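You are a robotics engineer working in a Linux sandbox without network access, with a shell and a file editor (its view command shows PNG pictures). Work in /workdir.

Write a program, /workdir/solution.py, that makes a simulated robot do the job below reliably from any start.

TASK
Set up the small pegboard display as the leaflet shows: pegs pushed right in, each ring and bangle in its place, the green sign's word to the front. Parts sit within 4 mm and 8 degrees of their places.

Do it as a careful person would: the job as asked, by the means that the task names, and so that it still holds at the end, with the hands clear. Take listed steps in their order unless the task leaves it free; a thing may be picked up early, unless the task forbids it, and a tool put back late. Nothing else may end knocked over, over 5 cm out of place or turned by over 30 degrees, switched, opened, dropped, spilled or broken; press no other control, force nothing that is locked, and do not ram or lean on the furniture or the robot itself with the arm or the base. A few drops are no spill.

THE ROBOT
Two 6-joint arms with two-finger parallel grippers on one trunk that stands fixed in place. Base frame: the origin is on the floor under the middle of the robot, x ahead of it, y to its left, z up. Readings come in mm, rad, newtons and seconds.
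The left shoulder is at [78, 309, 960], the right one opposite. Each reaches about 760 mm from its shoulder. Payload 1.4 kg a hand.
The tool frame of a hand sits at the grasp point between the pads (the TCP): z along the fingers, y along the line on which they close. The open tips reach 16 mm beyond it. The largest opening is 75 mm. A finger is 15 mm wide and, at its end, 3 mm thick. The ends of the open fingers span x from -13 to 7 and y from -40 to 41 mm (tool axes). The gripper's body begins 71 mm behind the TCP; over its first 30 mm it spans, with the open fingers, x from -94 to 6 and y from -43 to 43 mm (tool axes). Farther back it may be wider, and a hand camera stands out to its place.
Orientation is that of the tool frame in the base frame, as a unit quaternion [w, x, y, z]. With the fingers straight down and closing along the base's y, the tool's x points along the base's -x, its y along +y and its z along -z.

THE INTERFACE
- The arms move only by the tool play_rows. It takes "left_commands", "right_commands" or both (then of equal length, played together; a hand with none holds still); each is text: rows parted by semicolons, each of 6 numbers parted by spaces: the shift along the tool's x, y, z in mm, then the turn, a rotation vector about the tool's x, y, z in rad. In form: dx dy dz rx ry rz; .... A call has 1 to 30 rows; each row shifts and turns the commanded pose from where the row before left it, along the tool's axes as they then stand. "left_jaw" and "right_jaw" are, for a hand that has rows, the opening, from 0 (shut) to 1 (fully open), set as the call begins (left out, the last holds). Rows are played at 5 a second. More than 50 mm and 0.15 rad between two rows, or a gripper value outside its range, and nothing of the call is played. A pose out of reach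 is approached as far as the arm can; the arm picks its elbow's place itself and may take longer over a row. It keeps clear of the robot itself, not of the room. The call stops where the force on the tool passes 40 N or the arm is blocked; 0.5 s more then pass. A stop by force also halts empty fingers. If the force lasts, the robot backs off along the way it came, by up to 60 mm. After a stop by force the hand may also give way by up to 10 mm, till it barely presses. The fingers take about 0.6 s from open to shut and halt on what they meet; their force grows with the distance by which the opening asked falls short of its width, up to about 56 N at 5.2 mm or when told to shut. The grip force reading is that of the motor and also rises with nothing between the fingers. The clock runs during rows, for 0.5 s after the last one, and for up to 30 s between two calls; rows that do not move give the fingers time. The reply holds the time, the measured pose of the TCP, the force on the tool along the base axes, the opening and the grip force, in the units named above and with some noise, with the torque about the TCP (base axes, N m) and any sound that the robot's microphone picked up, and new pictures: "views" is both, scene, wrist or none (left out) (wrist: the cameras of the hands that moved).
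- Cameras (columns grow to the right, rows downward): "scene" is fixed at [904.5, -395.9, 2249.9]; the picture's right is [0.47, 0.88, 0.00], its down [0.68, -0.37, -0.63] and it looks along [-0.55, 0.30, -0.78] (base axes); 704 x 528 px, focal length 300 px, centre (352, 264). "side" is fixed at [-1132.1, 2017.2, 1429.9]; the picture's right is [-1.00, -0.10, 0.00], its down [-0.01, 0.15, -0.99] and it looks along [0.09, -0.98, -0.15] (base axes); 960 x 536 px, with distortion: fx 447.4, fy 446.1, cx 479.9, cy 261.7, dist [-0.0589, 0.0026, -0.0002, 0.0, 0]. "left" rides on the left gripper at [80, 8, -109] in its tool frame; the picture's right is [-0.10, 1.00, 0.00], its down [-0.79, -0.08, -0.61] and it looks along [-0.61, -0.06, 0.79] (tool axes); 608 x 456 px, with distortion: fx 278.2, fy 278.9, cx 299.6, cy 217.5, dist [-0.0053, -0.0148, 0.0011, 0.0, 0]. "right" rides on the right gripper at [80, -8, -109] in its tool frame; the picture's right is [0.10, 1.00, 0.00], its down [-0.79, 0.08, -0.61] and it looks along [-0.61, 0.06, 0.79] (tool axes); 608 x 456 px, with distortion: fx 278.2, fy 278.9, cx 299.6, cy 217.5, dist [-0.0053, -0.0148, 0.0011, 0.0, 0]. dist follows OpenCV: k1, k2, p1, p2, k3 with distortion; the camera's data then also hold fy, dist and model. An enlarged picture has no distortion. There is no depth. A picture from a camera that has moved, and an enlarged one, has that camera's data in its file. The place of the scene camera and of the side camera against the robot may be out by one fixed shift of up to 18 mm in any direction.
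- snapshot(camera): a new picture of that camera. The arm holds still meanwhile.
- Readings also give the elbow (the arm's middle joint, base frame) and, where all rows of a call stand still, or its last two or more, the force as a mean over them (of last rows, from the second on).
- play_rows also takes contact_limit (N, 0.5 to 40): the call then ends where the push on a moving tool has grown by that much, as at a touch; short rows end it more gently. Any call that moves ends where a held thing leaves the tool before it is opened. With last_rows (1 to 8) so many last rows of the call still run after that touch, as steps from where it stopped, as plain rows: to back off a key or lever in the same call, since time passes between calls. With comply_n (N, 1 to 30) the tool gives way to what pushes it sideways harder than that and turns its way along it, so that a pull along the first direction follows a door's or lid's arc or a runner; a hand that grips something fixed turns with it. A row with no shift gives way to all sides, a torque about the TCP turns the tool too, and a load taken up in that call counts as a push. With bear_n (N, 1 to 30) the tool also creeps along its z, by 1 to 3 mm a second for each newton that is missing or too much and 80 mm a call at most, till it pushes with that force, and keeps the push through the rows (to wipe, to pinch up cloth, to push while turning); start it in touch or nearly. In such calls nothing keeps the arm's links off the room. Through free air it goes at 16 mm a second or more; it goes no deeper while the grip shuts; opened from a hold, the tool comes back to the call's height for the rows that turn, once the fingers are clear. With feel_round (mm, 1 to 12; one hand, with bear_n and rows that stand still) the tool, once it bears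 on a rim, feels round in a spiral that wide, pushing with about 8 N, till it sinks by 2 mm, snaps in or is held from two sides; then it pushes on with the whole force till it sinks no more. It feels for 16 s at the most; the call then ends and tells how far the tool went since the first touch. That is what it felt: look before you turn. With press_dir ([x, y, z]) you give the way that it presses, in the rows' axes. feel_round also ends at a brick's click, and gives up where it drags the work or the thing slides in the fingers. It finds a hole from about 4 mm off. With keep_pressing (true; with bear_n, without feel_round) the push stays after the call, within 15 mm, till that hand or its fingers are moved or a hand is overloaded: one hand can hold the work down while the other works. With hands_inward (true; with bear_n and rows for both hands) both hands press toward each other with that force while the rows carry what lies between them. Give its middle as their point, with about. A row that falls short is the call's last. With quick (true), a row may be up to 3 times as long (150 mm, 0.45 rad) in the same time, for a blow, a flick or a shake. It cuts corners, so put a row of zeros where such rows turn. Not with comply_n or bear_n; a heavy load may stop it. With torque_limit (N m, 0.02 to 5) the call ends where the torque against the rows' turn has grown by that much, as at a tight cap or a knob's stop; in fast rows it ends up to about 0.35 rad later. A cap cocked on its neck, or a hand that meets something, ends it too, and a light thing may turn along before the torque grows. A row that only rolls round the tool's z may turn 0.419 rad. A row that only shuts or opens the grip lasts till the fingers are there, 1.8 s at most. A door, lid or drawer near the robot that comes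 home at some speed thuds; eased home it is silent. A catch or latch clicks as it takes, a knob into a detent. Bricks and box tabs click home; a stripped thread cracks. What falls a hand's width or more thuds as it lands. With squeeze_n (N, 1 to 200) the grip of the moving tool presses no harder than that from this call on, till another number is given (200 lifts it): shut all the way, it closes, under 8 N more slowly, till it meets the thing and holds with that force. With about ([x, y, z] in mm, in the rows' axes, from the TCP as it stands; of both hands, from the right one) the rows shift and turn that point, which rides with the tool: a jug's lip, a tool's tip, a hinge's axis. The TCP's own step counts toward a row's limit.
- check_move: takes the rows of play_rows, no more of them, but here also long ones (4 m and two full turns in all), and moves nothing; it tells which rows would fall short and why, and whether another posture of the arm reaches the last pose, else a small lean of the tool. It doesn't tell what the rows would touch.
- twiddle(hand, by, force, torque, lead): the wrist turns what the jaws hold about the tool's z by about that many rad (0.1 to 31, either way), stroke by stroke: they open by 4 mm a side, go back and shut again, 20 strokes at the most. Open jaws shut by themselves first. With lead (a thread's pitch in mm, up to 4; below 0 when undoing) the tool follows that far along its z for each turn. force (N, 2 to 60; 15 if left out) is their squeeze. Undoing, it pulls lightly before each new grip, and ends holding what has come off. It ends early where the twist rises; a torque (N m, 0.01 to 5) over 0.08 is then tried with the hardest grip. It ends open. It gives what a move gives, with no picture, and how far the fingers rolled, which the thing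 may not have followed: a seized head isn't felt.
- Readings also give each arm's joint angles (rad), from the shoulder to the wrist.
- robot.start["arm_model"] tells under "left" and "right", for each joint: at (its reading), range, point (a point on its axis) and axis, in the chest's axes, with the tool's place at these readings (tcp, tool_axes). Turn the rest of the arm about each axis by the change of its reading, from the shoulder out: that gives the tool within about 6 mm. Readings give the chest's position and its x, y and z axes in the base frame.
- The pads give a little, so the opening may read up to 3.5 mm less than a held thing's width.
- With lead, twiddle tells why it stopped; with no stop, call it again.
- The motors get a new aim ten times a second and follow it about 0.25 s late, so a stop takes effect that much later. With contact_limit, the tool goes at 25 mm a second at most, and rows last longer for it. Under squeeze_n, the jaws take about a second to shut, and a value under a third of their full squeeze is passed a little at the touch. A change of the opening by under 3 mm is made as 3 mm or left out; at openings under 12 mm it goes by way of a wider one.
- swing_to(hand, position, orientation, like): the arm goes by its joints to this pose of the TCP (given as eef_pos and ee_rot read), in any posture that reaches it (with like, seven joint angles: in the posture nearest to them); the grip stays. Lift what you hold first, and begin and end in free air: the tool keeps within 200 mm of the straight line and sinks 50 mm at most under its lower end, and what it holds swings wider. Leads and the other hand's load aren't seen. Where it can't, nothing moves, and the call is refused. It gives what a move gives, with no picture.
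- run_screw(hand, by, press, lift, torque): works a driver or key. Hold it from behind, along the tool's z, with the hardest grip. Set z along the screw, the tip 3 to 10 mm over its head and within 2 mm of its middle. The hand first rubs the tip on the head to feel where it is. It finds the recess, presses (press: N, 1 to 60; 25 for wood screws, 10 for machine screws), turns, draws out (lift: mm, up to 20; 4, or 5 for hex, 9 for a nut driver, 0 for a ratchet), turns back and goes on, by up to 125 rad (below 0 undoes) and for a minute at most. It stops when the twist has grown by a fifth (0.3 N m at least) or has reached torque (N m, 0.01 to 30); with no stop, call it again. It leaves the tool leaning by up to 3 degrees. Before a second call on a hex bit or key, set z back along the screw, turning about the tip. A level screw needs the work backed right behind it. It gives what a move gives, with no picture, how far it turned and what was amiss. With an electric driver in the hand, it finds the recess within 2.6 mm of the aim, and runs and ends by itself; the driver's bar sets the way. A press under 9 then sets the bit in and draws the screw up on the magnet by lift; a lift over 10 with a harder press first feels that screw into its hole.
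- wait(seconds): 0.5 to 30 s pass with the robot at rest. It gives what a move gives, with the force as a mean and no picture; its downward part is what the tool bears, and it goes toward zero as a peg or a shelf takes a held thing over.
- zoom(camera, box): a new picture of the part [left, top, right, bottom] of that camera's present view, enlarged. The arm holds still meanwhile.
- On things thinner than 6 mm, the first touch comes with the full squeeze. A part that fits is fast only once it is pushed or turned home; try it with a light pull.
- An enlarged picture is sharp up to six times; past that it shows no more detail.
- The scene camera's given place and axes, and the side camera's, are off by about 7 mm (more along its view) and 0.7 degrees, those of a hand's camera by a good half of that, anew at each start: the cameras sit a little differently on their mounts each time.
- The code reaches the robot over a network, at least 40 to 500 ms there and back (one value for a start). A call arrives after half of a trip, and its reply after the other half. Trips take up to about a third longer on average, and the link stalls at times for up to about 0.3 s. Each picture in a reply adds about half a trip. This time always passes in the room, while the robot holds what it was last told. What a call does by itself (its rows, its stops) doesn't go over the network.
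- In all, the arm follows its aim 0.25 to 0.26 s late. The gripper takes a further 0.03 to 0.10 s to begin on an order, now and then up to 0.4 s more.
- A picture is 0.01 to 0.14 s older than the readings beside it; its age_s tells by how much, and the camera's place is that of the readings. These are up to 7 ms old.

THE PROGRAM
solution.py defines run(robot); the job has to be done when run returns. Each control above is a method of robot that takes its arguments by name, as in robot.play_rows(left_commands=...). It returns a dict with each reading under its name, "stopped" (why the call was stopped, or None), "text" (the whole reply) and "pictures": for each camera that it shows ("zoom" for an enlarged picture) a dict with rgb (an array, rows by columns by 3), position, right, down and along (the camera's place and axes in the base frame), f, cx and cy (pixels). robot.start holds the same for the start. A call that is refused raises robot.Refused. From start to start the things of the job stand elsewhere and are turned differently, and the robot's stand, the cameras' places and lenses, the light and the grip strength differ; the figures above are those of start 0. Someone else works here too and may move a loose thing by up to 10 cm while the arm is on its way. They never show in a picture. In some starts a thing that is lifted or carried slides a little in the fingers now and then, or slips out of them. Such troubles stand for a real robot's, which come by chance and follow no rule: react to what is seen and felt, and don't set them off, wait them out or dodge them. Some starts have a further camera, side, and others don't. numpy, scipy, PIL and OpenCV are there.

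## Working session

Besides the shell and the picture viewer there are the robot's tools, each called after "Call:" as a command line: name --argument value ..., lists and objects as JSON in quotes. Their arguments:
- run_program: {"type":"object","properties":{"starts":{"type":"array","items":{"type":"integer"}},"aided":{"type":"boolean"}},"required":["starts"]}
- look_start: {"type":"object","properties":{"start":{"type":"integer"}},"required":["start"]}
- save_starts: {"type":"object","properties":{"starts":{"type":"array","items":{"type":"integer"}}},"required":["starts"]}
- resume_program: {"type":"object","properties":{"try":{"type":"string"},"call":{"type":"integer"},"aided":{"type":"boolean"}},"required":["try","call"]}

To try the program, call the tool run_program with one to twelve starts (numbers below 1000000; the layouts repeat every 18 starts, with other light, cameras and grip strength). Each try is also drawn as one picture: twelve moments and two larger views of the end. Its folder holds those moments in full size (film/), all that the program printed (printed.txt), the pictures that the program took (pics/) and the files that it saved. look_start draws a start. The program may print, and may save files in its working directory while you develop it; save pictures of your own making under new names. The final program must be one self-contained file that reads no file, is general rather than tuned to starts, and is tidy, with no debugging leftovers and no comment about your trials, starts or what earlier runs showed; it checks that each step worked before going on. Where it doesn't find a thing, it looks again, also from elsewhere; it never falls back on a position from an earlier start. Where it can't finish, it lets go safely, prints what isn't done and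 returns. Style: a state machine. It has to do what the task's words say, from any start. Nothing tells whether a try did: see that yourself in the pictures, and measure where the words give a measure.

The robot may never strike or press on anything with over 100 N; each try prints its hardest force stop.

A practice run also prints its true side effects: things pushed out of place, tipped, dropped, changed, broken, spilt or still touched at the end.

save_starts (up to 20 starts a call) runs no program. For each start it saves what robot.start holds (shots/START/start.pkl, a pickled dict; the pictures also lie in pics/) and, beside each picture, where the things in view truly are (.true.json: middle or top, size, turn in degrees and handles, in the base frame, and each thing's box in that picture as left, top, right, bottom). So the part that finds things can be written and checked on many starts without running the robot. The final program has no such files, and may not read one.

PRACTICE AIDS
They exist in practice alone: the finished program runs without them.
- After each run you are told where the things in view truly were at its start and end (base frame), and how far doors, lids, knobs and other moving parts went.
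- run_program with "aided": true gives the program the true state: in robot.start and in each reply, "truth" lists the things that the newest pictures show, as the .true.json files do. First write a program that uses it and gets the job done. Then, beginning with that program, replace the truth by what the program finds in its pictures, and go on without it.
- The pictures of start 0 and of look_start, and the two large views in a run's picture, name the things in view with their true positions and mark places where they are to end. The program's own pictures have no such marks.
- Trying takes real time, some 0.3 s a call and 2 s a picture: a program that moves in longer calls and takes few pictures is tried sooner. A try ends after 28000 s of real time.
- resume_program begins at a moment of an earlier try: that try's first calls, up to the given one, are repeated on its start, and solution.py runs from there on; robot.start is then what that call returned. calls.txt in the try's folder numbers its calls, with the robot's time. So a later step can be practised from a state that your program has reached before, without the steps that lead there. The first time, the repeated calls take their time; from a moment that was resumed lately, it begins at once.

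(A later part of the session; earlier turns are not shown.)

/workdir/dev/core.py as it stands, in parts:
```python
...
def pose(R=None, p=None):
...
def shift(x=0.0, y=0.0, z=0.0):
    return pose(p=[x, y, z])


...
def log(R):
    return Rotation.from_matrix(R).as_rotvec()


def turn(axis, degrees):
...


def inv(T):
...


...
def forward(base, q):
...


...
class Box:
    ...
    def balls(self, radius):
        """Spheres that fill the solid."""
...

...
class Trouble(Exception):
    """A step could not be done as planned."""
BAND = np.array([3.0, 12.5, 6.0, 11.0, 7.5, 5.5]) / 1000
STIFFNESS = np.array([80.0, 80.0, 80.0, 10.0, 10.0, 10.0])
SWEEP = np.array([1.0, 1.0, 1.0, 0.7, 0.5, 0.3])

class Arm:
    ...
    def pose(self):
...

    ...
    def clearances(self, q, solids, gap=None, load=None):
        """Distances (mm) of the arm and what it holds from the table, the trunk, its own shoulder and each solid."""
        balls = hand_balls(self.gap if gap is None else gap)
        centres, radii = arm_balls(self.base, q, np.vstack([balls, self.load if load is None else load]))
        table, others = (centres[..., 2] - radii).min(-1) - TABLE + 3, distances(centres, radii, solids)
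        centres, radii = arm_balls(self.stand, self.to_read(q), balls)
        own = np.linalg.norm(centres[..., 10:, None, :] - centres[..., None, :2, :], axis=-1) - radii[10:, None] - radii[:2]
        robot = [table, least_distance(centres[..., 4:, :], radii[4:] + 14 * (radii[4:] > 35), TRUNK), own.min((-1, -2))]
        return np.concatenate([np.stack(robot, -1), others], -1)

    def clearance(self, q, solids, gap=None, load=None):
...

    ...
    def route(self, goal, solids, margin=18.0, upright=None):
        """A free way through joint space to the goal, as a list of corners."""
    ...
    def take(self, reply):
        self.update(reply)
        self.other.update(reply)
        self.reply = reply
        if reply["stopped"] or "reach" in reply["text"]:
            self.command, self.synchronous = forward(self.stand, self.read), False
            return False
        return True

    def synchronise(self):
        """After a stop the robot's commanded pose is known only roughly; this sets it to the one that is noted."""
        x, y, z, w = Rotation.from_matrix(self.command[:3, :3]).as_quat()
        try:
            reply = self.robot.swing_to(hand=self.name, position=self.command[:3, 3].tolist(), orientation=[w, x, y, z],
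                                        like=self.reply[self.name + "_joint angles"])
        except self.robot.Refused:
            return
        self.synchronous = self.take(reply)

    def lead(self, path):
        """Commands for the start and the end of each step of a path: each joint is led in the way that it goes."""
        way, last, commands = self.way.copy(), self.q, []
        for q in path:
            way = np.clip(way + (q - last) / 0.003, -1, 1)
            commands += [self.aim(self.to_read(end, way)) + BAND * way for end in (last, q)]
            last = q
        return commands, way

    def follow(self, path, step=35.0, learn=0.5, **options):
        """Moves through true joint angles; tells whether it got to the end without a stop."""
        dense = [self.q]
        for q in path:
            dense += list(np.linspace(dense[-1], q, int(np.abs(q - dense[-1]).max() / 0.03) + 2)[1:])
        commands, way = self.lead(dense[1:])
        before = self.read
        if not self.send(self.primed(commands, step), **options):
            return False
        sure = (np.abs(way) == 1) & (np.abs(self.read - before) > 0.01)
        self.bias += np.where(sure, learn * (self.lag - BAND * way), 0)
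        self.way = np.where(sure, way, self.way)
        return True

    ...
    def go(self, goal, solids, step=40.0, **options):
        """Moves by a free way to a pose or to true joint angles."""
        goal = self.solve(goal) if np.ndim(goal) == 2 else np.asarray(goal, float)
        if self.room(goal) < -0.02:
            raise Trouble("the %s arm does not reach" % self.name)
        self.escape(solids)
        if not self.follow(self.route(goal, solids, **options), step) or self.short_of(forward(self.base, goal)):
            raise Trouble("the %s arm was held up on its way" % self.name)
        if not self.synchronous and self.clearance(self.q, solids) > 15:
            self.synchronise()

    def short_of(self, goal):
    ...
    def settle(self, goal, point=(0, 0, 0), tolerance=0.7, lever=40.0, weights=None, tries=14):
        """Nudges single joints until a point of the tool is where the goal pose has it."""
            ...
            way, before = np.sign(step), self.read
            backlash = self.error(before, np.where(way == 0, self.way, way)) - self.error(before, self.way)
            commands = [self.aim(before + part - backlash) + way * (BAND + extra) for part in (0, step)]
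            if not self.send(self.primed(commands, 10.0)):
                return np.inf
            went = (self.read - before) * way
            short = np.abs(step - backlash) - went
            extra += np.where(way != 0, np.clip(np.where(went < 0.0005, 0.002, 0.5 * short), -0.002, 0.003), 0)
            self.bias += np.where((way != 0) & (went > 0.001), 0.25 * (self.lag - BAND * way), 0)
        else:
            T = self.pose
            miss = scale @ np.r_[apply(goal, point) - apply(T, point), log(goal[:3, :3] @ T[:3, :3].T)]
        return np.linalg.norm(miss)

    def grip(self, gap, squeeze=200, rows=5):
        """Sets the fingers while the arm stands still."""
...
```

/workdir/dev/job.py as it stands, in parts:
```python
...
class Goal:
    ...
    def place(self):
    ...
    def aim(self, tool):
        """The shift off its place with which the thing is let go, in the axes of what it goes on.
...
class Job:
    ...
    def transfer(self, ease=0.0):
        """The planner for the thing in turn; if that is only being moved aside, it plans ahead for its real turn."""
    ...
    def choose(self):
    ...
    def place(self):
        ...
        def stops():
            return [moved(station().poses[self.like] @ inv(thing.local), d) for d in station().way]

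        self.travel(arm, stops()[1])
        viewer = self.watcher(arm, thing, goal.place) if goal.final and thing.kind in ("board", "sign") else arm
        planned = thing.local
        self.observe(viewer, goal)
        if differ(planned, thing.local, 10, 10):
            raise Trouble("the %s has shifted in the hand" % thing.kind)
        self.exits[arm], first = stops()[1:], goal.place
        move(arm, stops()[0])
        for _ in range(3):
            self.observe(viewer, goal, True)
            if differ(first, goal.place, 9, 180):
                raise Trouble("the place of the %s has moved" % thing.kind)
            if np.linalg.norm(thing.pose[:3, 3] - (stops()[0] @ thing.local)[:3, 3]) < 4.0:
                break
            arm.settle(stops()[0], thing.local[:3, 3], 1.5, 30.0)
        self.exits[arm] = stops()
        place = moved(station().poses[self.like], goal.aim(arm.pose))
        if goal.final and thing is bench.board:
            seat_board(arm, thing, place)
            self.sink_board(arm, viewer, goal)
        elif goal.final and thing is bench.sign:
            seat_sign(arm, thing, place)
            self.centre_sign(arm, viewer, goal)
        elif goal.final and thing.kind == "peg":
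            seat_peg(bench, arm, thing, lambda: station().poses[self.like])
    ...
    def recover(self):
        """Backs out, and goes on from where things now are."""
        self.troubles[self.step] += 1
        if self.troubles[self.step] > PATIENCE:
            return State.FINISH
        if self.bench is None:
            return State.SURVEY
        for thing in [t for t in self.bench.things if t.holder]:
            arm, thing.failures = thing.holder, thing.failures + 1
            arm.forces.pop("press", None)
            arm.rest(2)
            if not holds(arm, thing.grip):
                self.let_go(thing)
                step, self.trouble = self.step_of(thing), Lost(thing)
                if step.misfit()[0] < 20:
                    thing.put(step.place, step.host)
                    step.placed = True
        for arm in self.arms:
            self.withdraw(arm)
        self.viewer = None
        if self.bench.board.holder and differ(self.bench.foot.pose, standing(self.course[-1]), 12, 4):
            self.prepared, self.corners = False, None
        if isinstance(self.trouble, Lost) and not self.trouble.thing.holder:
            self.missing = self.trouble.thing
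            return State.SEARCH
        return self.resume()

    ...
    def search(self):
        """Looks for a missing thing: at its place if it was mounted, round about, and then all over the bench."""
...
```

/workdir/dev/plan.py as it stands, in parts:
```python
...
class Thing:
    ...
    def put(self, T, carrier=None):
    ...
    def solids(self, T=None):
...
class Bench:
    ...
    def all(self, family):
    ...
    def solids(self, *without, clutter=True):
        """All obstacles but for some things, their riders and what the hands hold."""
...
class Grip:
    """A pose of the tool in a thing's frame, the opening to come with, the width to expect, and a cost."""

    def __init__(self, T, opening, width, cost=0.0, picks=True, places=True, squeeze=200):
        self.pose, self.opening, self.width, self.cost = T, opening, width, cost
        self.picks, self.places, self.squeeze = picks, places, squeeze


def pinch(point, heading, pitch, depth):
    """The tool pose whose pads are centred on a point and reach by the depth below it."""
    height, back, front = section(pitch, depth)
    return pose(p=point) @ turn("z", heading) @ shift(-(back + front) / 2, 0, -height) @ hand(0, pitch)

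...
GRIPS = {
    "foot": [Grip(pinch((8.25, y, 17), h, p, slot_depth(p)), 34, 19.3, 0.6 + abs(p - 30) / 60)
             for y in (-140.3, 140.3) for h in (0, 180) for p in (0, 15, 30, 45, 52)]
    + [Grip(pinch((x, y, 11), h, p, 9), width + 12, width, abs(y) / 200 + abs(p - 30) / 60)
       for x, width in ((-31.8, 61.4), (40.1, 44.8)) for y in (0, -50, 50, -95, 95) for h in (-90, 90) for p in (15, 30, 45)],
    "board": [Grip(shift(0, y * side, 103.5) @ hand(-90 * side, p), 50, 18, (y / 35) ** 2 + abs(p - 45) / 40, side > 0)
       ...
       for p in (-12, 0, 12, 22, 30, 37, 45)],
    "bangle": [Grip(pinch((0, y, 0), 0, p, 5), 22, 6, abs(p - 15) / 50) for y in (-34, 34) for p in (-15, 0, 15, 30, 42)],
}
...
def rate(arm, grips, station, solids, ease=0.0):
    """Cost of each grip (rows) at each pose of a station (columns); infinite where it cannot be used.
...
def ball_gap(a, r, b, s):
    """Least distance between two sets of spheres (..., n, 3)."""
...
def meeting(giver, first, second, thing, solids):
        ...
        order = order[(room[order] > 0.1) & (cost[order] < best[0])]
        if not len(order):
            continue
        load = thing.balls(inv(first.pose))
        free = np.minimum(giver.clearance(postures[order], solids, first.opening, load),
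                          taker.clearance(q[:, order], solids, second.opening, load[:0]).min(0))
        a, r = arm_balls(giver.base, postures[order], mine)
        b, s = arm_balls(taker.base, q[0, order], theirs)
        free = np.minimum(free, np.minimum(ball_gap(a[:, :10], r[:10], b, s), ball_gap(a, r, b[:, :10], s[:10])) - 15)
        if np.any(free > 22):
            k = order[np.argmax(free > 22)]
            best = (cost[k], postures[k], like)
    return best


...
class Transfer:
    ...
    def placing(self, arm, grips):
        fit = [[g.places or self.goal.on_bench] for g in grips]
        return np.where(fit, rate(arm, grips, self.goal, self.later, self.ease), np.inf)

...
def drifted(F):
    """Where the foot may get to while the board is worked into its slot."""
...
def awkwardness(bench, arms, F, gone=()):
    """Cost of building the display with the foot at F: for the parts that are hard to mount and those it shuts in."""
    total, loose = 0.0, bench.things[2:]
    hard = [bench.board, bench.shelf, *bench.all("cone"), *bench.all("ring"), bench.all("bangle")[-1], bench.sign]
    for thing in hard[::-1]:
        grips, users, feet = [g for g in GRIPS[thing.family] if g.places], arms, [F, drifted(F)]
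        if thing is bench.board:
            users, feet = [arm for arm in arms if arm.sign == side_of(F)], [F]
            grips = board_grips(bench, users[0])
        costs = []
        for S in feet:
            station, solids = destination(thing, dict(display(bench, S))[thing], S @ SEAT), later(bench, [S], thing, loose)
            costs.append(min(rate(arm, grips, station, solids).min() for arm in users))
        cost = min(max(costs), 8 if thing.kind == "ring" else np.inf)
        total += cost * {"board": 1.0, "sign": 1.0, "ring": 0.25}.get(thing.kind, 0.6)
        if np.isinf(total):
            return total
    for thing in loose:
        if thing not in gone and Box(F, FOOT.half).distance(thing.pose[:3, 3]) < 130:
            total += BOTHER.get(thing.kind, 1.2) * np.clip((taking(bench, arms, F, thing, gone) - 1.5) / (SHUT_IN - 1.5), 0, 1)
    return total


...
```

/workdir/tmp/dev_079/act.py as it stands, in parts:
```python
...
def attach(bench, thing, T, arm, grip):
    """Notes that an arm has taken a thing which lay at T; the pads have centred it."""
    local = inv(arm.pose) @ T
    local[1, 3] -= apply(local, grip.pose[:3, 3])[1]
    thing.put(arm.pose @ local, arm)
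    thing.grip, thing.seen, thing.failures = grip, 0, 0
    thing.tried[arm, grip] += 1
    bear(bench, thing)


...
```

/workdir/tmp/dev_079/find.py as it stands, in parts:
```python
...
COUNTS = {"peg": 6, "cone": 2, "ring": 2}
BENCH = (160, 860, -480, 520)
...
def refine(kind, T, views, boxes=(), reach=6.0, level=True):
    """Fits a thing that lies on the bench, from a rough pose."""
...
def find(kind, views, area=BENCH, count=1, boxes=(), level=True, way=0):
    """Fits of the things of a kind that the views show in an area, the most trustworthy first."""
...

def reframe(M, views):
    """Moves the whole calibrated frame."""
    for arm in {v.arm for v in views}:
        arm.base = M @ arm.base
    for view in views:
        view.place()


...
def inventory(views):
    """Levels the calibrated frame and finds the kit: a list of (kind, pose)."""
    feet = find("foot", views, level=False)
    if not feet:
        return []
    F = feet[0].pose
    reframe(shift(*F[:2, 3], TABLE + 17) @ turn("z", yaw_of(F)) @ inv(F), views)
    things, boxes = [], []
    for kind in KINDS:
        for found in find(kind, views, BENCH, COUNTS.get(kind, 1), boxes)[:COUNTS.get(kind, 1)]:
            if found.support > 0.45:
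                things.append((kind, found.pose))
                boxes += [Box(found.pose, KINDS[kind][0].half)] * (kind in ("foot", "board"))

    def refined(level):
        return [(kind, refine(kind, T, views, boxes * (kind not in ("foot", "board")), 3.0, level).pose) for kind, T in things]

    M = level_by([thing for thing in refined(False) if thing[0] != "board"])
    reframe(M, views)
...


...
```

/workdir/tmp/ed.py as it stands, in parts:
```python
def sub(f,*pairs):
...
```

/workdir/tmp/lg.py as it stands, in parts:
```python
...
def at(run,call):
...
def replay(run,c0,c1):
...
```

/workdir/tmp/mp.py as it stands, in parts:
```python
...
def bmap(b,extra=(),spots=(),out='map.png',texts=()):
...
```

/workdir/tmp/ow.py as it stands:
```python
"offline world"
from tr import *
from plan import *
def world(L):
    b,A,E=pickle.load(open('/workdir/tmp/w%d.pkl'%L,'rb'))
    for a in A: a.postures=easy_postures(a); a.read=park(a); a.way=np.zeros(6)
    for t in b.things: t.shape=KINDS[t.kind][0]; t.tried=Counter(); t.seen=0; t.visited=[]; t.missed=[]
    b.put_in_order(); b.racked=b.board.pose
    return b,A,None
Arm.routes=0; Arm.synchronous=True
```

View /workdir/tmp/map.png

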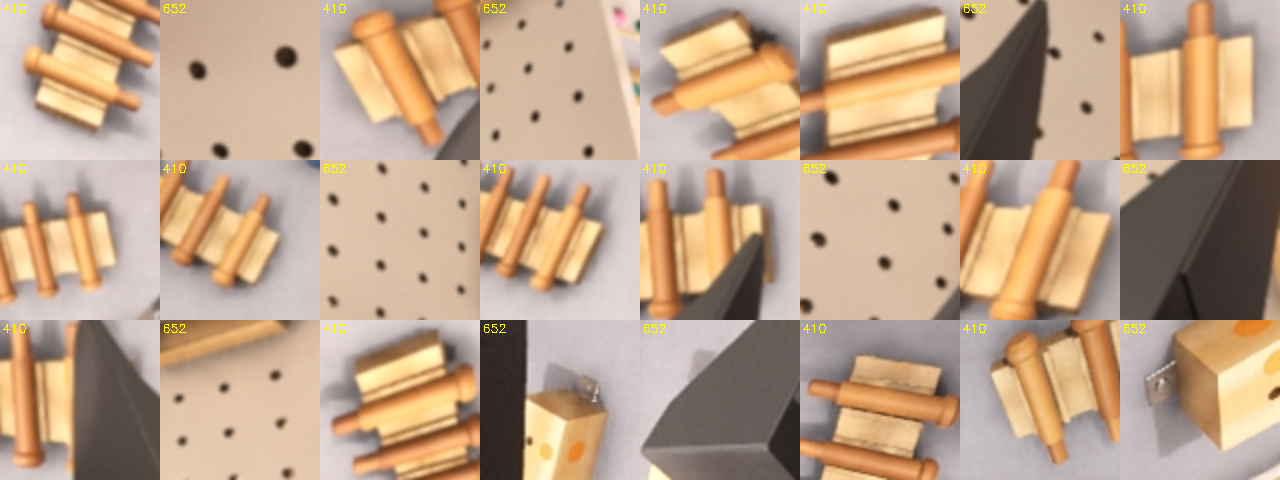

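```bash
cd /workdir && grep -E "^\[[0-9]+\] (PICK|SLIDE|SEARCH|INSPECT|TIDY|FINISH)|foot \[|TROUB|  ! |by " runs/080_start190/log.txt | sed 's/ [0-9]*s$//' | cut -c1-110 | tr '\n' ' ' | sed 's/\[[0-9]*\]   by/by/g' | fold -w 4000
```

```text
[76] foot [ 660.09  -50.44 -174.08] [76] PICK orange by right 2 [111] PICK teal by right 7 [150] PICK pink by right 9 [188] PICK purple by right 8 [225] PICK purple by left 3 [261] PICK cone by right 6 [299] PICK ring by right 7 [341] PICK cone by right 15 [377] PICK ring by right 10 [423] SLIDE board [436]   ! right stopped in row 7 (right hand): the held thing left the tool; the commanded pose is now the mea [441]   foot [ 662.68  -54.62 -174.08] goal [ 508.   -225.44  -44.  ] [441] SLIDE board [463]   foot [ 657.63  -88.1  -148.95] goal [ 508.   -225.44  -44.  ] [463] SLIDE board [485]   foot [ 654.41  -84.62 -139.5 ] goal [ 508.   -225.44  -44.  ] [485] SLIDE board [509]   foot [653.46 -92.45 -83.93] goal [ 508.   -225.44  -44.  ] [509] SLIDE board [539]   foot [ 507.19 -225.38  -43.73] goal [ 508.   -225.44  -44.  ] [539] PICK board by left 7 [610] PICK peg by left 5 [692] PICK peg by left 5 [759] PICK peg by left 4 [834] PICK peg by left 4 [923] PICK peg by right 3 [995] PICK peg by right 3 [1124]   TROUBLE a peg does not find its hole ['place', 'seat_peg'] [1169] PICK shelf [1183]   ! left stopped in row 1 (left hand): the held thing left the tool; the commanded pose is now the meas [1183]   TROUBLE the left arm was held up ['pick', 'withdraw', 'move'] by left 6 [1185] SEARCH shelf [1195] PICK shelf by left 10 [1254] PICK cone by right 6 [1296] PICK cone [1296] PICK ring by right 8 [1348] PICK cone by right 2 [1400] PICK cone [1400] PICK ring by right 8 [1446] PICK cone by right 3 [1491] INSPECT orange [1543] PICK orange by left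 2 [1578] PICK teal by right 8 [1612] PICK pink [1612]   TROUBLE no hand can take the pink ['pick'] [1612] SEARCH pink [1622] PICK pink [1622]   TROUBLE no hand can take the pink ['pick'] [1622] SEARCH pink [1632] PICK pink by right 4 [1675] PICK pink by left 7 [1716] PICK purple by left 8 [1751] PICK purple by right 4 [1798] PICK purple by right 4 [1852] PICK purple by right 4 [1890] PICK purple by right 4 [1935] PICK purple by right 4 [1971] PICK purple by right 4 [2016] PICK purple by right 4 [2055] PICK purple by right 4 [2096] PICK purple by right 4 [2145] PICK purple by right 4 [2195] PICK purple by right 4 [2240] PICK purple by right 4 [2290] PICK purple by right 4 [2334] PICK purple by right 4 [2379] PICK purple [2392]   ! right stopped in row 7 (right hand): the held thing left the tool; the commanded pose is now the me [2392]   TROUBLE the right arm was held up ['pick', 'withdraw', 'move'] by right 4 [2394] SEARCH purple [2407] PICK purple by right 4 [2446] PICK purple by right 4 [2485] PICK purple by right 4 [2524] PICK purple by right 4 [2558] PICK purple by right 4 [2596] PICK purple by right 4 [2639] PICK purple by right 4 [2679] PICK purple by right 4 [2728] PICK purple [2741]   ! right None the right forearm leant on something, up to 4 N [2743]   ! right None the right forearm leant on something, up to 4 N [2744]   ! right None the right forearm leant on something, up to 4 N by right 4 [2762]   TROUBLE the right arm does not reach ['place', 'move', 'line'] [2793] PICK purple by right 4 [2844] PICK purple by right 4 
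```

```bash
cd /workdir && awk -F'[][]' '$2>=1751 && $2<=1900' runs/080_start190/log.txt | grep -v settle | cut -c1-150 | head -48; cd tmp; export OMP_NUM_THREADS=1 OPENBLAS_NUM_THREADS=1; ls ../runs/080_start190/marks | sort -n | awk -F. '$1>1750 && $1<1900' | tr '\n' ' '
```

```text
[1751]   sight purple   sup 0.70/0.74 n 227 d [-0.1  1.   1. ] [-0.2  0.1 -0.1] err [ 0.7 -0.2  0.4]
[1751] CHOOSE purple 2387s
[1751] PICK purple 2387s
[1756]   sight purple   sup 0.78/0.91 n 222 d [-0.1 -0.5 -0.7] [ 0.4  0.2 -0. ] err [ 0.6 -0.7 -0.3]
[1759]   sight purple   sup 0.73/0.87 n 217 d [-0.1  0.4 -0.5] [ 0.2 -0.  -0.1] err [ 0.5 -0.3 -0.7]
[1765]   grip right 5.8
[1767]   by right 4
[1767] CARRY purple 2400s
[1769]   sight purple held  sup 0.73/0.81 n 140 d [-0.8  0.2 -4.8] [-8.6 -0.6  1.2] err [ 0.7 -0.2 -0.5]
[1769] PLACE purple 2403s
[1772]   sight purple held  sup 0.68/0.91 n 138 d [-0.1  0.1  0. ] [ 0.  -0.1  0. ] err [ 0.1 -0.  -1.7]
[1775]   sight purple held  sup 0.57/0.89 n 138 d [ 0.1  0.  -0.1] [-0.2  0.2 -0. ] err [ 0.8  0.1 -1.6]
[1779]   sight purple held  sup 0.53/0.88 n 139 d [-0.1 -0.   0. ] [-0.1 -0.   0.1] err [ 1.   0.2 -1.2]
[1798]   sight purple   sup 0.68/0.90 n 223 d [-0.4 -0.   0.6] [ 0.1 -0.6 -0.2] err [-0.2  0.2 -0.6]
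[1798] CHOOSE purple 2423s
[1798] PICK purple 2423s
[1802]   sight purple   sup 0.77/0.94 n 222 d [ 0.5 -1.   0. ] [-0. -0.  0.] err [ 0.3 -0.8 -0.6]
[1805]   sight purple   sup 0.68/0.87 n 219 d [-0.1  0.2 -0.4] [-0.  -0.1 -0. ] err [ 0.2 -0.6 -1. ]
[1811]   grip right 5.2
[1813]   by right 4
[1813] CARRY purple 2432s
[1815]   sight purple held  sup 0.65/0.87 n 142 d [-2.7 -0.  -4. ] [-9.7 -1.2  2.3] err [ 0.5  0.6 -0.9]
[1815] PLACE purple 2435s
[1818]   sight purple held  sup 0.81/0.88 n 144 d [-0.4  0.4  0.5] [-0.2 -0.2  0.3] err [-0.3  0.4 -0.8]
[1821]   sight purple held  sup 0.70/0.88 n 146 d [ 0.2 -0.3 -0.4] [ 0.   0.  -0.2] err [ 0.3  0.6 -0.9]
[1828]   sight purple held  sup 0.62/0.80 n 144 d [ 0. -0.  0.] [-0.1  0.1  0. ] err [ 0.7  0.  -1.3]
[1832]   sight purple held  sup 0.65/0.86 n 144 d [-0.1  0.  -0.1] [ 0.1 -0.2  0. ] err [ 0.3 -0.1 -0.8]
[1852]   sight purple   sup 0.68/0.86 n 223 d [ 0.9 -0.6 -1.1] [-0.4 -0.5 -0.1] err [ 1.2 -1.  -0.5]
[1852] CHOOSE purple 2460s
[1852] PICK purple 2460s
[1856]   sight purple   sup 0.77/0.89 n 222 d [-0.5  0.1 -0.1] [0.1 0.1 0. ] err [ 0.7 -0.9 -0.7]
[1859]   sight purple   sup 0.67/0.81 n 217 d [-0.9  0.6 -0.1] [ 0.1  0.  -0. ] err [-0.1 -0.3 -0.7]
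[1863]   grip right 5.4
[1865]   by right 4
[1865] CARRY purple 2468s
[1867]   sight purple held  sup 0.74/0.82 n 142 d [-1.9 -0.  -4.9] [-9.1 -1.3  1.6] err [ 0.2  0.  -0.7]
[1867] PLACE purple 2471s
[1870]   sight purple held  sup 0.71/0.83 n 140 d [ 0.1 -0.2  0. ] [-0.1  0.   0. ] err [-0.1 -0.1 -0.4]
[1873]   sight purple held  sup 0.63/0.84 n 141 d [-0.3  0.3  0.3] [ 0.1 -0.2  0.1] err [-0.3  0.1 -1.6]
[1878]   sight purple held  sup 0.64/0.87 n 142 d [-0.   0.1  0. ] [-0.  0.  0.] err [ 0.4  0.6 -1.5]
[1890]   sight purple   sup 0.65/0.83 n 222 d [-0.5  0.   0.4] [-0.3 -0.2  0. ] err [-0.2  0.  -0.5]
[1890] CHOOSE purple 2489s
[1890] PICK purple 2489s
[1894]   sight purple   sup 0.76/0.87 n 223 d [ 1.5 -0.8  0.1] [ 0.1 -0.  -0. ] err [ 1.3 -0.8 -0.5]
[1897]   sight purple   sup 0.75/0.84 n 220 d [-0.5  0.5 -0.2] [ 0.1 -0.1 -0.1] err [ 0.8 -0.3 -0.6]
1751.pkl 1767.pkl 1769.pkl 1798.pkl 1813.pkl 1815.pkl 1852.pkl 1865.pkl 1867.pkl 1890.pkl 
```

```bash
cd /workdir/tmp; export OMP_NUM_THREADS=1 OPENBLAS_NUM_THREADS=1; python why.py 080_start190 1769 | cut -c1-230; cat > t190.py <<'EOF'
from why import *
j,state,E,m=at('080_start190',1751); j.choose()
th=j.step.thing
for ease in (0,.33,.7,1,1.2):
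    plan=j.transfer(ease)
    for a in j.arms: print(ease,a.name,plan.placing(a,GRIPS['bangle']).min(1))
from mp import bmap
bmap(j.bench)
EOF
python t190.py
```

```text
State.PLACE 1769 [ 506.38 -241.    -40.92]
measured
  like 131 room [-0.06  0.06  0.12 -0.05  0.16] free [-3.62  6.03 15.71  4.34  0.35] jump 0.31 worst 32 ('Clutter', None, '')
  like 132 room [-0.1   0.03  0.09 -0.1   0.14] free [-1.    8.43 15.57  5.37  5.63] jump 0.32 worst 32 ('Clutter', None, '')
  like 133 room [-0.14 -0.01  0.06 -0.14  0.11] free [ 3.   11.12 16.77  6.79  7.05] jump 0.34 worst 32 ('Clutter', None, '')
nominal
  like 136 room [0.04 0.17 0.23 0.04 0.29] free [ 5.81  6.35 19.89  5.69  4.14] jump 0.34 worst 32 ('Clutter', None, '')
  like 135 room [0.07 0.2  0.26 0.07 0.31] free [ 7.38  7.4  15.99  6.98  0.86] jump 0.33 worst 32 ('Clutter', None, '')
  like 137 room [0.01 0.14 0.21 0.01 0.26] free [ 1.18  5.68 21.69  1.68  7.83] jump 0.35 worst 14 ('Can', array([9., 9., 4.]), array([ 460.46, -201.78,  943.36]))
inf 3.956630456514718 inf inf
0 left [inf inf inf inf inf inf inf inf inf inf]
0 right [ inf  inf  inf  inf 3.96  inf  inf  inf  inf  inf]
0.33 left [inf inf inf inf inf inf inf inf inf inf]
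0.33 right [ inf  inf  inf  inf 3.33  inf  inf  inf  inf  inf]
0.7 left [inf inf inf inf inf inf inf inf inf inf]
0.7 right [ inf  inf  inf  inf 2.89  inf  inf  inf  inf  inf]
1 left [inf inf inf inf inf inf inf inf inf inf]
1 right [ inf  inf  inf  inf 2.64  inf  inf  inf  inf  inf]
1.2 left [inf inf inf inf inf inf inf inf inf inf]
1.2 right [inf inf inf inf 2.5 inf inf inf inf inf]
```

```bash
cd /workdir/tmp; cat > sag.py <<'EOF'
import re,glob,numpy as np,collections
np.set_printoptions(precision=1,suppress=True,linewidth=200)
D=collections.defaultdict(list)
for f in glob.glob('/workdir/runs/0[78]*/log.txt'):
    if f.split('/')[-2][:3] not in('077','079','080'): continue
    L=open(f).read().split('\n')
    for i,l in enumerate(L):
        m=re.search(r'by (left|right) (\d+)',l)
        if m and i+2<len(L):
            s=re.search(r'sight (\w+) held +sup.* d \[(.*?)\] \[(.*?)\]',L[i+2])
            if s:
                k=s[1]; k='bangle' if k in('orange','teal','pink','purple') else k
                D[k,int(m[2])].append([float(x) for x in (s[2]+' '+s[3]).split()])
for k in sorted(D):
    a=np.array(D[k])
    if len(a)>2: print(k,len(a),np.median(a,0),a.std(0))
EOF
python sag.py
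```

```text
('bangle', 0) 27 [-2.8 -0.6 -3.4 -2.1  1.5  0.9] [1.5 0.4 1.6 2.4 1.9 0.5]
('bangle', 2) 8 [-0.8 -0.1 -2.  -4.8 -0.1  0.3] [1.2 0.3 0.7 1.  0.4 0.3]
('bangle', 3) 22 [-1.2  0.  -3.5 -6.8 -0.7  0.9] [0.9 0.3 0.9 1.4 0.6 0.4]
('bangle', 4) 51 [-1.9  0.  -4.  -8.6 -0.8  1.7] [0.7 0.3 1.  1.1 1.9 0.4]
('bangle', 5) 4 [-2.   1.2 -2.9  2.4  2.  -0.9] [1.2 0.2 1.1 2.1 0.9 0.4]
('bangle', 6) 8 [-1.2  1.2 -1.8  3.2  0.3 -0.6] [1.1 0.3 1.1 1.5 0.5 0.3]
('bangle', 7) 10 [ 0.1  0.9 -2.7  4.7  0.  -0.2] [0.8 0.3 0.7 0.8 0.6 0.2]
('bangle', 8) 8 [-2.2  0.7 -2.8  6.6 -0.5 -1.2] [0.9 0.2 0.6 1.1 0.4 0.3]
('bangle', 9) 15 [-2.   1.  -3.4  8.2 -0.5 -1.7] [0.7 0.1 0.7 0.8 0.8 0.4]
('cone', 1) 15 [ 0.2  0.6 -0.2  0.  -0.1  0. ] [0.3 0.2 0.8 0.3 0.3 0.2]
('cone', 2) 17 [ 0.1  0.5  0.   0.   0.  -0.1] [0.4 0.2 0.6 0.2 0.3 0.2]
('cone', 3) 5 [ 0.4  0.8  0.  -0.1  0.3 -0.1] [0.5 0.2 0.7 0.1 0.2 0.1]
('cone', 6) 18 [ 0.2  0.3 -0.3  0.  -0.2  0. ] [0.2 0.3 0.5 0.2 0.1 0.1]
('cone', 7) 15 [-0.1  0.4 -0.2  0.1 -0.1 -0.1] [0.4 0.3 0.5 0.1 0.1 0.1]
('cone', 8) 4 [ 0.6  0.2 -0.7 -0.3 -0.3  0.2] [0.3 0.2 0.4 0.2 0.1 0.2]
('cone', 15) 3 [-0.6  0.3 -0.2  0.1 -0.2 -0.2] [0.4 0.1 0.9 0.  0.2 0.1]
('peg', 2) 73 [ 0.3  0.4  0.2 -0.1 -0.2  0. ] [0.6 0.4 0.2 1.5 0.5 0.2]
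('peg', 3) 21 [ 0.4  0.4  0.1 -0.6 -0.3  0. ] [0.6 0.4 0.4 2.1 0.6 0. ]
('peg', 4) 20 [ 0.6  0.3  0.1  0.1 -0.7  0. ] [0.8 0.5 0.3 1.4 0.3 0. ]
('peg', 5) 7 [ 0.6  0.7 -0.5  0.7 -0.2  0. ] [0.6 0.3 0.4 0.3 0.6 0. ]
('ring', 0) 15 [-0.1  0.5  0.3  0.2  0.2  0.1] [0.4 0.3 0.3 0.2 0.4 0.2]
('ring', 1) 3 [ 0.2  0.4 -0.3  0.1  0.   0. ] [0.1 0.1 0.1 0.2 0.2 0.2]
('ring', 7) 19 [-0.1  0.4  0.2  0.1 -0.4 -0.1] [0.2 0.2 0.3 0.2 0.2 0.1]
('ring', 8) 14 [-0.2  0.5  0.2  0.2 -0.2 -0.1] [0.4 0.3 0.3 0.2 0.2 0.1]
('ring', 9) 4 [-0.1  0.3 -0.2  0.2  0.1 -0.1] [0.1 0.1 0.2 0.2 0.  0.1]
('ring', 10) 4 [ 0.2  0.4 -0.2  0.3 -0.1 -0.3] [0.7 0.1 0.2 0.1 0.2 0.1]
('shelf', 2) 7 [ 0.1  0.6 -0.5 -0.1  0.1  0.1] [0.2 0.2 0.2 0.1 0.1 0.2]
('shelf', 6) 9 [ 0.2  0.  -0.4  0.1  0.  -0.1] [0.3 0.4 0.4 0.2 0.1 0.4]
('shelf', 10) 3 [-0.2  0.2 -0.1  0.   0.2  0.2] [0.2 0.4 0.2 0.1 0.  0.2]
('shelf', 11) 3 [-0.2  0.3 -0.1  0.1  0.   0.2] [0.5 0.2 0.5 0.3 0.  0.3]
('sign', 2) 3 [ 0.2  0.6 -0.2 -0.1 -0.1  0.1] [0.1 0.2 0.3 0.2 0.  0.2]
('sign', 3) 9 [ 0.2  0.1 -0.2  0.4 -0.1  0.3] [0.2 0.3 0.2 0.3 0.  0.2]
('sign', 4) 9 [-0.6 -0.3 -1.5  0.9 -1.1  0.1] [0.5 0.2 0.6 0.2 0.5 0.3]
```

```bash
cd /workdir/tmp; export OMP_NUM_THREADS=1 OPENBLAS_NUM_THREADS=1; grep -l "leant" ../runs/*/log.txt; cat > t190.py <<'EOF'
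from lg import *
np.set_printoptions(precision=2,suppress=True,linewidth=200)
for e,j in replay('080_start190',2736,2746):
    a=j.arms[1]; S=j.bench.solids(j.step.thing); c=a.clearances(a.q,S); k=np.argsort(c)[:3]
    print(e['n'],a.pose[:3,3],a.q,[(int(i),round(c[i],1),None if i<3 or not hasattr(S[i-3],'pose') else S[i-3].pose[:3,3].round().tolist()) for i in k],'leant' in e['r']['text'],e['r']['right_elbow'])
EOF
python t190.py; sed -n 120,200p ../dev/core.py
```

```text
../runs/080_start190/log.txt
2736 [628.48 -72.8  767.65] [0.43 1.15 1.05 0.25 1.85 0.33] [(12, np.float64(6.4), [519.0, -136.0, 943.0]), (11, np.float64(7.7), [546.0, -158.0, 945.0]), (0, np.float64(16.4), None)] False [297.0, -193.1, 1070.9]
2737 [630.19 -71.8  767.18] [0.43 1.16 1.05 0.24 1.85 0.33] [(12, np.float64(5.7), [519.0, -136.0, 943.0]), (11, np.float64(7.0), [546.0, -158.0, 945.0]), (0, np.float64(15.9), None)] False [297.1, -193.1, 1070.0]
2738 [628.24 -72.04 762.92] [0.43 1.17 1.04 0.26 1.85 0.33] [(12, np.float64(5.2), [519.0, -136.0, 943.0]), (11, np.float64(6.5), [546.0, -158.0, 945.0]), (0, np.float64(11.7), None)] False [298.1, -192.2, 1067.0]
2739 [628.56 -72.63 760.71] [0.43 1.18 1.02 0.27 1.85 0.33] [(12, np.float64(4.2), [519.0, -136.0, 943.0]), (11, np.float64(5.5), [546.0, -158.0, 945.0]), (0, np.float64(9.4), None)] False [299.0, -192.0, 1065.0]
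2740 [629.89 -72.04 761.72] [0.43 1.18 1.03 0.26 1.85 0.33] [(12, np.float64(4.1), [519.0, -136.0, 943.0]), (11, np.float64(5.4), [546.0, -158.0, 945.0]), (0, np.float64(10.5), None)] False [299.0, -192.0, 1065.0]
2741 [629.06 -72.55 760.91] [0.43 1.18 1.03 0.25 1.85 0.33] [(12, np.float64(4.0), [519.0, -136.0, 943.0]), (11, np.float64(5.2), [546.0, -158.0, 945.0]), (0, np.float64(9.7), None)] True [299.0, -192.0, 1065.0]
2742 [628.46 -72.46 760.43] [0.43 1.18 1.03 0.26 1.85 0.33] [(12, np.float64(4.4), [519.0, -136.0, 943.0]), (11, np.float64(5.7), [546.0, -158.0, 945.0]), (0, np.float64(9.2), None)] False [299.0, -192.0, 1065.0]
2743 [629.02 -72.77 760.73] [0.43 1.18 1.04 0.25 1.86 0.33] [(12, np.float64(4.4), [519.0, -136.0, 943.0]), (11, np.float64(5.7), [546.0, -158.0, 945.0]), (0, np.float64(9.5), None)] True [298.0, -191.0, 1066.1]
2744 [625.84 -74.02 761.08] [0.44 1.17 1.04 0.27 1.86 0.33] [(12, np.float64(5.7), [519.0, -136.0, 943.0]), (11, np.float64(6.9), [546.0, -158.0, 945.0]), (0, np.float64(9.6), None)] True [298.0, -190.9, 1067.0]
2745 [623.7  -75.49 759.83] [0.43 1.17 1.04 0.28 1.86 0.33] [(12, np.float64(5.5), [519.0, -136.0, 943.0]), (11, np.float64(6.8), [546.0, -158.0, 945.0]), (0, np.float64(8.2), None)] False [298.0, -190.9, 1067.0]
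2746 [624.7  -74.86 761.21] [0.43 1.17 1.04 0.28 1.86 0.33] [(12, np.float64(5.9), [519.0, -136.0, 943.0]), (11, np.float64(7.2), [546.0, -158.0, 945.0]), (0, np.float64(9.7), None)] False [298.0, -191.8, 1066.9]


def jacobian(base, q, point=None):
    points, axes, T = chain(base, q)
    point = T[:3, 3] if point is None else point
    return np.vstack([np.cross(axes, point - points).T, axes.T])


def inverse(base, T):
    """Joint angles for tool poses T (..., 4, 4); out of reach they break the elbow's limit."""
    T = inv(base) @ T
    x, z = T[..., :3, 0], T[..., :3, 2]
    w = T[..., :3, 3] - REACH * z - OFFSET * x
    q0 = np.arctan2(w[..., 1], w[..., 0])
    out = np.stack([np.cos(q0), np.sin(q0), 0 * q0], -1)
    side = np.cross(UP, out)
    b = np.arcsin(np.clip(-(z * side).sum(-1), -1, 1))
    a = np.arctan2((z * out).sum(-1), z[..., 2])
    z1 = out * np.sin(a)[..., None] + UP * np.cos(a)[..., None]
    y1 = side * np.cos(b)[..., None] + z1 * np.sin(b)[..., None]
    q5 = np.arctan2((x * y1).sum(-1), (x * np.cross(side, z1)).sum(-1))
    k = w - WRIST * z1
    r, h = (k * out).sum(-1) - SHOULDER, k[..., 2]
    bend = np.arccos(np.clip((r * r + h * h - UPPER ** 2 - FOREARM ** 2) / (2 * UPPER * FOREARM), -1, 1))
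    q1 = np.arctan2(r, h) - np.arctan2(FOREARM * np.sin(bend), UPPER + FOREARM * np.cos(bend))
    return np.stack([q0, q1, bend + CRANK, wrap(a - q1 - bend - CRANK), b + np.pi / 2, q5], -1)


def slack(q):
    """Distance in rad from the nearest joint limit; the stretched elbow counts as one."""
    return np.minimum(q - LOW - [0, 0, 0.15, 0, 0.1, 0], HIGH - q - [0, 0, 0, 0, 0.1, 0]).min(-1)


def gravity(base, q):
    """Torque (N m) of the arm's own weight on each joint."""
    points, axes, T = chain(base, q)
    tool = T[..., :3, 3] - 30 * T[..., :3, 0] - 100 * T[..., :3, 2]
    middles = [(points[..., i, :] + points[..., i + 1, :]) / 2 for i in range(1, 5)] + [tool]
    torque = np.zeros(np.shape(q))
    for last, (mass, middle) in enumerate(zip((1.2, 1.0, 0.45, 0.4, 0.7), middles), 1):
        arm = np.cross(middle[..., None, :] - points, -9.81e-3 * mass * UP)
        torque += (arm * axes).sum(-1) * (np.arange(6) <= last)
    return torque


# ---------------------------------------------------------------- collision model

FIN = np.array([(x, 0.9 * r - 2, z, r) for x, z, r in (
    (-3, 12, 4), (2, 12, 4), (-8, 3, 5), (1, 3, 5), (-14, -9, 6), (0, -9, 6), (-22, -22, 7), (-2, -22, 7), (-33, -30, 9),
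    (-3, -37, 9), (-48, -42, 10), (-27, -55, 11), (-5, -55, 11), (-82, -67, 12), (-65, -55, 12))]
    + [(-89, 4, -66, 6), (-89, 20, -66, 6)])
PALM = np.array([(x, y, -82, 13) for x in (-82, -58, -32, -7) for y in (-31, 0, 31)]
                + [(-44, 0, -115, 32), (-44, 0, -150, 32), (-44, 0, -180, 32), (-82, 0, -102, 15),
                   (20, 0, -105, 13), (55, 0, -115, 13), (96, 0, -126, 24)], float)


def hand_balls(gap):
    """Spheres (x, y, z, radius) in the tool frame that stand for the gripper and its camera."""
    fin = FIN + [0, gap / 2, 0, 0]
    return np.vstack([fin * [1, -1, 1, 1], fin, PALM])


def arm_balls(base, q, balls):
    """Centres (..., n, 3) and radii of the arm's spheres together with the tool's spheres."""
    points, axes, T = chain(base, q)
    shoulder, elbow, knuckle, wrist = (points[..., i, :] for i in (1, 2, 3, 4))
    links = ([shoulder + (elbow - shoulder) * t for t in (0.1, 0.4, 0.7, 1.0)]
             + [elbow + (knuckle - elbow) * t for t in (0.25, 0.5, 0.75, 1.0)]
             + [wrist - 62 * axes[..., 4, :], (wrist + knuckle) / 2 - 45 * axes[..., 4, :]])
    tool = balls[:, :3] @ np.swapaxes(T[..., :3, :3], -1, -2) + T[..., None, :3, 3]
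    return np.concatenate([np.stack(links, -2), tool], -2), np.r_[[45] * 4, [40] * 4, 42, 30, balls[:, 3]]


class Box:
    """A solid box, given by the pose of its middle and its half size."""

    def __init__(self, T, half):
        self.pose, self.half = T, np.array(half, float)
        span = np.abs(T[:3, :3]) @ self.half
        self.low, self.high = T[:3, 3] - span, T[:3, 3] + span
```

```bash
cd /workdir/tmp; grep -n "10:\|:10\b\|:10\]" ../dev/{core,cal,see,find,plan,act,job}.py | cut -c1-200; cat > e1.py <<'EOF'
from ed import *
sub('core.py','''for t in (0.25, 0.5, 0.75, 1.0)]''','''for t in np.linspace(0.25, 1, 7)]''',
'np.r_[[45] * 4, [40] * 4, 42, 30, balls[:, 3]]','np.r_[LINKS, balls[:, 3]]',
'''(96, 0, -126, 24)], float)
''','''(96, 0, -126, 24)], float)
# Radii of the spheres along the upper arm, the forearm and the wrist.
LINKS = [45] * 4 + [40] * 7 + [42, 30]
''',
'''        own = np.linalg.norm(centres[..., 10:, None, :] - centres[..., None, :2, :], axis=-1) - radii[10:, None] - radii[:2]
''','''        own = np.linalg.norm(centres[..., len(LINKS):, None, :] - centres[..., None, :2, :], axis=-1) - balls[:, 3:] - radii[:2]
''',
'''SWEEP = np''','''# The largest steady offset (rad) between a joint's command and its reading that comes about in free air.
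BIAS = 0.036
SWEEP = np''',
'''        if reply["stopped"] or "reach" in reply["text"]:
''','''        self.synchronous &= np.linalg.norm(self.force) < 19
        if reply["stopped"] or "reach" in reply["text"]:
''',
'''        """After a stop the robot's commanded pose is known only roughly; this sets it to the one that is noted."""
''','''        """After a stop or a hard push the robot's commanded pose is known only roughly; this sets it anew."""
        self.bias = np.clip(self.bias, -BIAS / 3, BIAS / 3)
        self.command = forward(self.stand, self.aim(self.read))
''',
'''    def lead(self, path):''','''    def learn(self, change):
        """Corrects the steady offsets of the joints."""
        self.bias = np.clip(self.bias + change, -BIAS, BIAS)
        self.synchronous &= np.abs(self.bias).max() < BIAS

    def lead(self, path):''',
'self.bias += np.where(sure, learn * (self.lag - BAND * way), 0)','self.learn(np.where(sure, learn * (self.lag - BAND * way), 0))',
'self.bias += np.where((way != 0) & (went > 0.001), 0.25 * (self.lag - BAND * way), 0)','self.learn(np.where((way != 0) & (went > 0.001), 0.25 * (self.lag - BAND * way), 0))',
'''        if not self.follow(self.route(goal, solids, **options), step) or self.short_of(forward(self.base, goal)):
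            raise Trouble("the %s arm was held up on its way" % self.name)
        if not self.synchronous and self.clearance(self.q, solids) > 15:
            self.synchronise()
''','''        for _ in range(2):
            if not self.follow(self.route(goal, solids, **options), step):
                break
            short = self.short_of(forward(self.base, goal))
            if (short or not self.synchronous) and self.clearance(self.q, solids) > 15:
                self.synchronise()
            if not short:
                return
        raise Trouble("the %s arm was held up on its way" % self.name)
''')
sub('plan.py','''        free = np.minimum(free, np.minimum(ball_gap(a[:, :10], r[:10], b, s), ball_gap(a, r, b[:, :10], s[:10])) - 15)
''','''        n = len(LINKS)
        free = np.minimum(free, np.minimum(ball_gap(a[:, :n], r[:n], b, s), ball_gap(a, r, b[:, :n], s[:n])) - 15)
''',
'''    """A pose of the tool in a thing's frame, the opening to come with, the width to expect, and a cost."""

    def __init__(self, T, opening, width, cost=0.0, picks=True, places=True, squeeze=200):
        self.pose, self.opening, self.width, self.cost = T, opening, width, cost
        self.picks, self.places, self.squeeze = picks, places, squeeze
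''','''    """A pose of the tool in a thing's frame, the opening to come with, the width to expect, and a cost.

    The cant is the turn (degrees) about the tool's x that the pads give to the thing as they shut."""

    def __init__(self, T, opening, width, cost=0.0, picks=True, places=True, squeeze=200, cant=0.0):
        self.pose, self.opening, self.width, self.cost = T, opening, width, cost
        self.picks, self.places, self.squeeze, self.cant = picks, places, squeeze, turn("x", cant)

    def shut(self):
        return Grip(self.pose @ inv(self.cant), self.opening, self.width, self.cost)
''',
'''22, 6, abs(p - 15) / 50) for y in (-34, 34) for p in (-15, 0, 15, 30, 42)],''','''22, 6, abs(p - 15) / 50, cant=np.sign(y) * (3.3 + p / 8))
               for y in (-34, 34) for p in (-15, 0, 15, 30, 42, 49)],''',
'''        return np.where(fit, rate(arm, grips, self.goal, self.later, self.ease), np.inf)''','''        return np.where(fit, rate(arm, [g.shut() for g in grips], self.goal, self.later, self.ease), np.inf)''',
'''[g for g in GRIPS[thing.family] if g.places], arms, [F, drifted(F)]''','''[g.shut() for g in GRIPS[thing.family] if g.places], arms, [F, drifted(F)]''')
sub('act.py','thing.put(arm.pose @ local, arm)','thing.put(arm.pose @ grip.cant @ local, arm)')
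sub('find.py','''def reframe(M, views):''','''def lined_up(fits, views, boxes):
    """The pegs lie side by side in their cradle: the best fit tells where to look for the rest, and those count most."""
    row = [refine("peg", f.pose @ shift(y=36.3 * k), views, boxes) for f in fits[:1] for k in range(-5, 6)]
    strays = [f for f in fits if all(np.linalg.norm((f.pose - g.pose)[:3, 3]) > 15 for g in row)]
    return sorted(row + strays, key=lambda f: 0.2 * (f in strays) - f.support)


def reframe(M, views):''',
'''        for found in find(kind, views, BENCH, COUNTS.get(kind, 1), boxes)[:COUNTS.get(kind, 1)]:
''','''        fits = find(kind, views, BENCH, COUNTS.get(kind, 1), boxes)
        for found in (lined_up(fits, views, boxes) if kind == "peg" else fits)[:COUNTS.get(kind, 1)]:
''')
sub('job.py','''            arm.settle(stops()[0], thing.local[:3, 3], 1.5, 30.0)
        self.exits[arm] = stops()
''','''            misses.append(arm.settle(stops()[0], thing.local[:3, 3], 1.5, 30.0))
            if len(misses) > 1 and min(misses) > 6:
                raise Trouble("something is in the way of the %s" % thing.kind)
        self.exits[arm] = stops()
''','self.exits[arm], first = stops()[1:], goal.place','self.exits[arm], first, misses = stops()[1:], goal.place, []',
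'''            arm.forces.pop("press", None)
''','''            if self.goal is not None and self.goal.thing is thing and not self.goal.final:
                thing.visited += [self.goal.place[:3, 3]] * 2
            arm.forces.pop("press", None)
''')
EOF
python e1.py; grep -n "class Fit\|Fit = \|namedtuple\|SimpleNamespace" ../dev/see.py; cat >> t172d.py <<'EOF'
t=time.time()
for r in lined_up(find('peg',views,BENCH,6,boxes),views,boxes): print('%.2f %d'%(r.support,r.seen),r.pose[:3,3],r.pose[:3,2])
print(time.time()-t)
EOF
export OMP_NUM_THREADS=1 OPENBLAS_NUM_THREADS=1; python t172d.py | tail -14
cat > chk.py <<'EOF'
import re,glob
n=0;bad=[]
for f in sorted(glob.glob('/workdir/runs/0[78]*/log.txt')):
    L=open(f).read().split('\n')
    for i,l in enumerate(L):
        if ' PLACE ' in l:
            n+=1; v=[]; k=i+1
            while k<len(L) and L[k].split(']',1)[-1].startswith('   '):
                if 'settle' in L[k]:
                    if 'sight' in L[k+1] and 'sight' in L[k-1]: v.append(float(L[k].split()[2]))
                    else: break
                k+=1
            if v and max(v[:2])>4: bad.append((f.split('/')[-2],l,v))
print(n); [print(b) for b in bad]
EOF
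python chk.py
```

```text
../dev/core.py:365:        own = np.linalg.norm(centres[..., 10:, None, :] - centres[..., None, :2, :], axis=-1) - radii[10:, None] - radii[:2]
../dev/plan.py:425:        free = np.minimum(free, np.minimum(ball_gap(a[:, :10], r[:10], b, s), ball_gap(a, r, b[:, :10], s[:10])) - 15)
../dev/job.py:152:            if len(arm.load) and np.linalg.norm((then - T)[:2, 3]) > 10:
188:class Fit:
0.88 4232 [453.   -6.4 759.3] [ 0.8 -0.6  0. ]
0.85 4135 [432.  -35.3 759. ] [ 0.8 -0.6  0. ]
0.79 3493 [517.9  82.6 758.9] [ 0.8 -0.6  0. ]
0.78 3595 [495.7  52.1 758.9] [ 0.8 -0.6  0. ]
0.71 3981 [474.3  22.8 759.2] [ 0.8 -0.6  0. ]
0.64 3912 [410.7 -64.5 759.1] [ 0.8 -0.6  0. ]
0.56 349 [644.  471.3 759. ] [-1.  -0.3 -0. ]
0.40 1455 [ 325.9 -335.4  757.2] [0. 1. 0.]
0.10 2368 [ 349.1 -159.4  758.7] [ 0.8 -0.6  0. ]
0.06 2886 [ 358.8 -118.6  758.3] [ 0.9 -0.5  0. ]
0.03 2172 [ 324.  -183.9  758.9] [ 0.8 -0.6  0. ]
0.02 3860 [395.7 -92.9 758.4] [ 0.8 -0.6  0. ]
0.01 3353 [532.5 118.2 759.6] [ 0.8 -0.5  0. ]
8.057703495025635
1005
('070_start124', '[148] PLACE board 603s', [4.55, 4.74])
('071_start130', '[131] PLACE board 443s', [7.68, 1.36, 1.13])
('071_start130', '[610] PLACE peg 1202s', [5.54, 0.88])
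('072_start139', '[280] PLACE board 825s', [7.68, 7.41])
('077_start144', '[758] PLACE cone 1631s', [4.12, 2.13])
('080_start158', '[112] PLACE board 470s', [4.31, 1.11, 1.37])
('080_start172', '[315] PLACE ring 749s', [6.83, 7.53])
('080_start174', '[934] PLACE cone 1520s', [8.03])
('080_start190', '[1815] PLACE purple 2435s', [4.74, 1.03])
```

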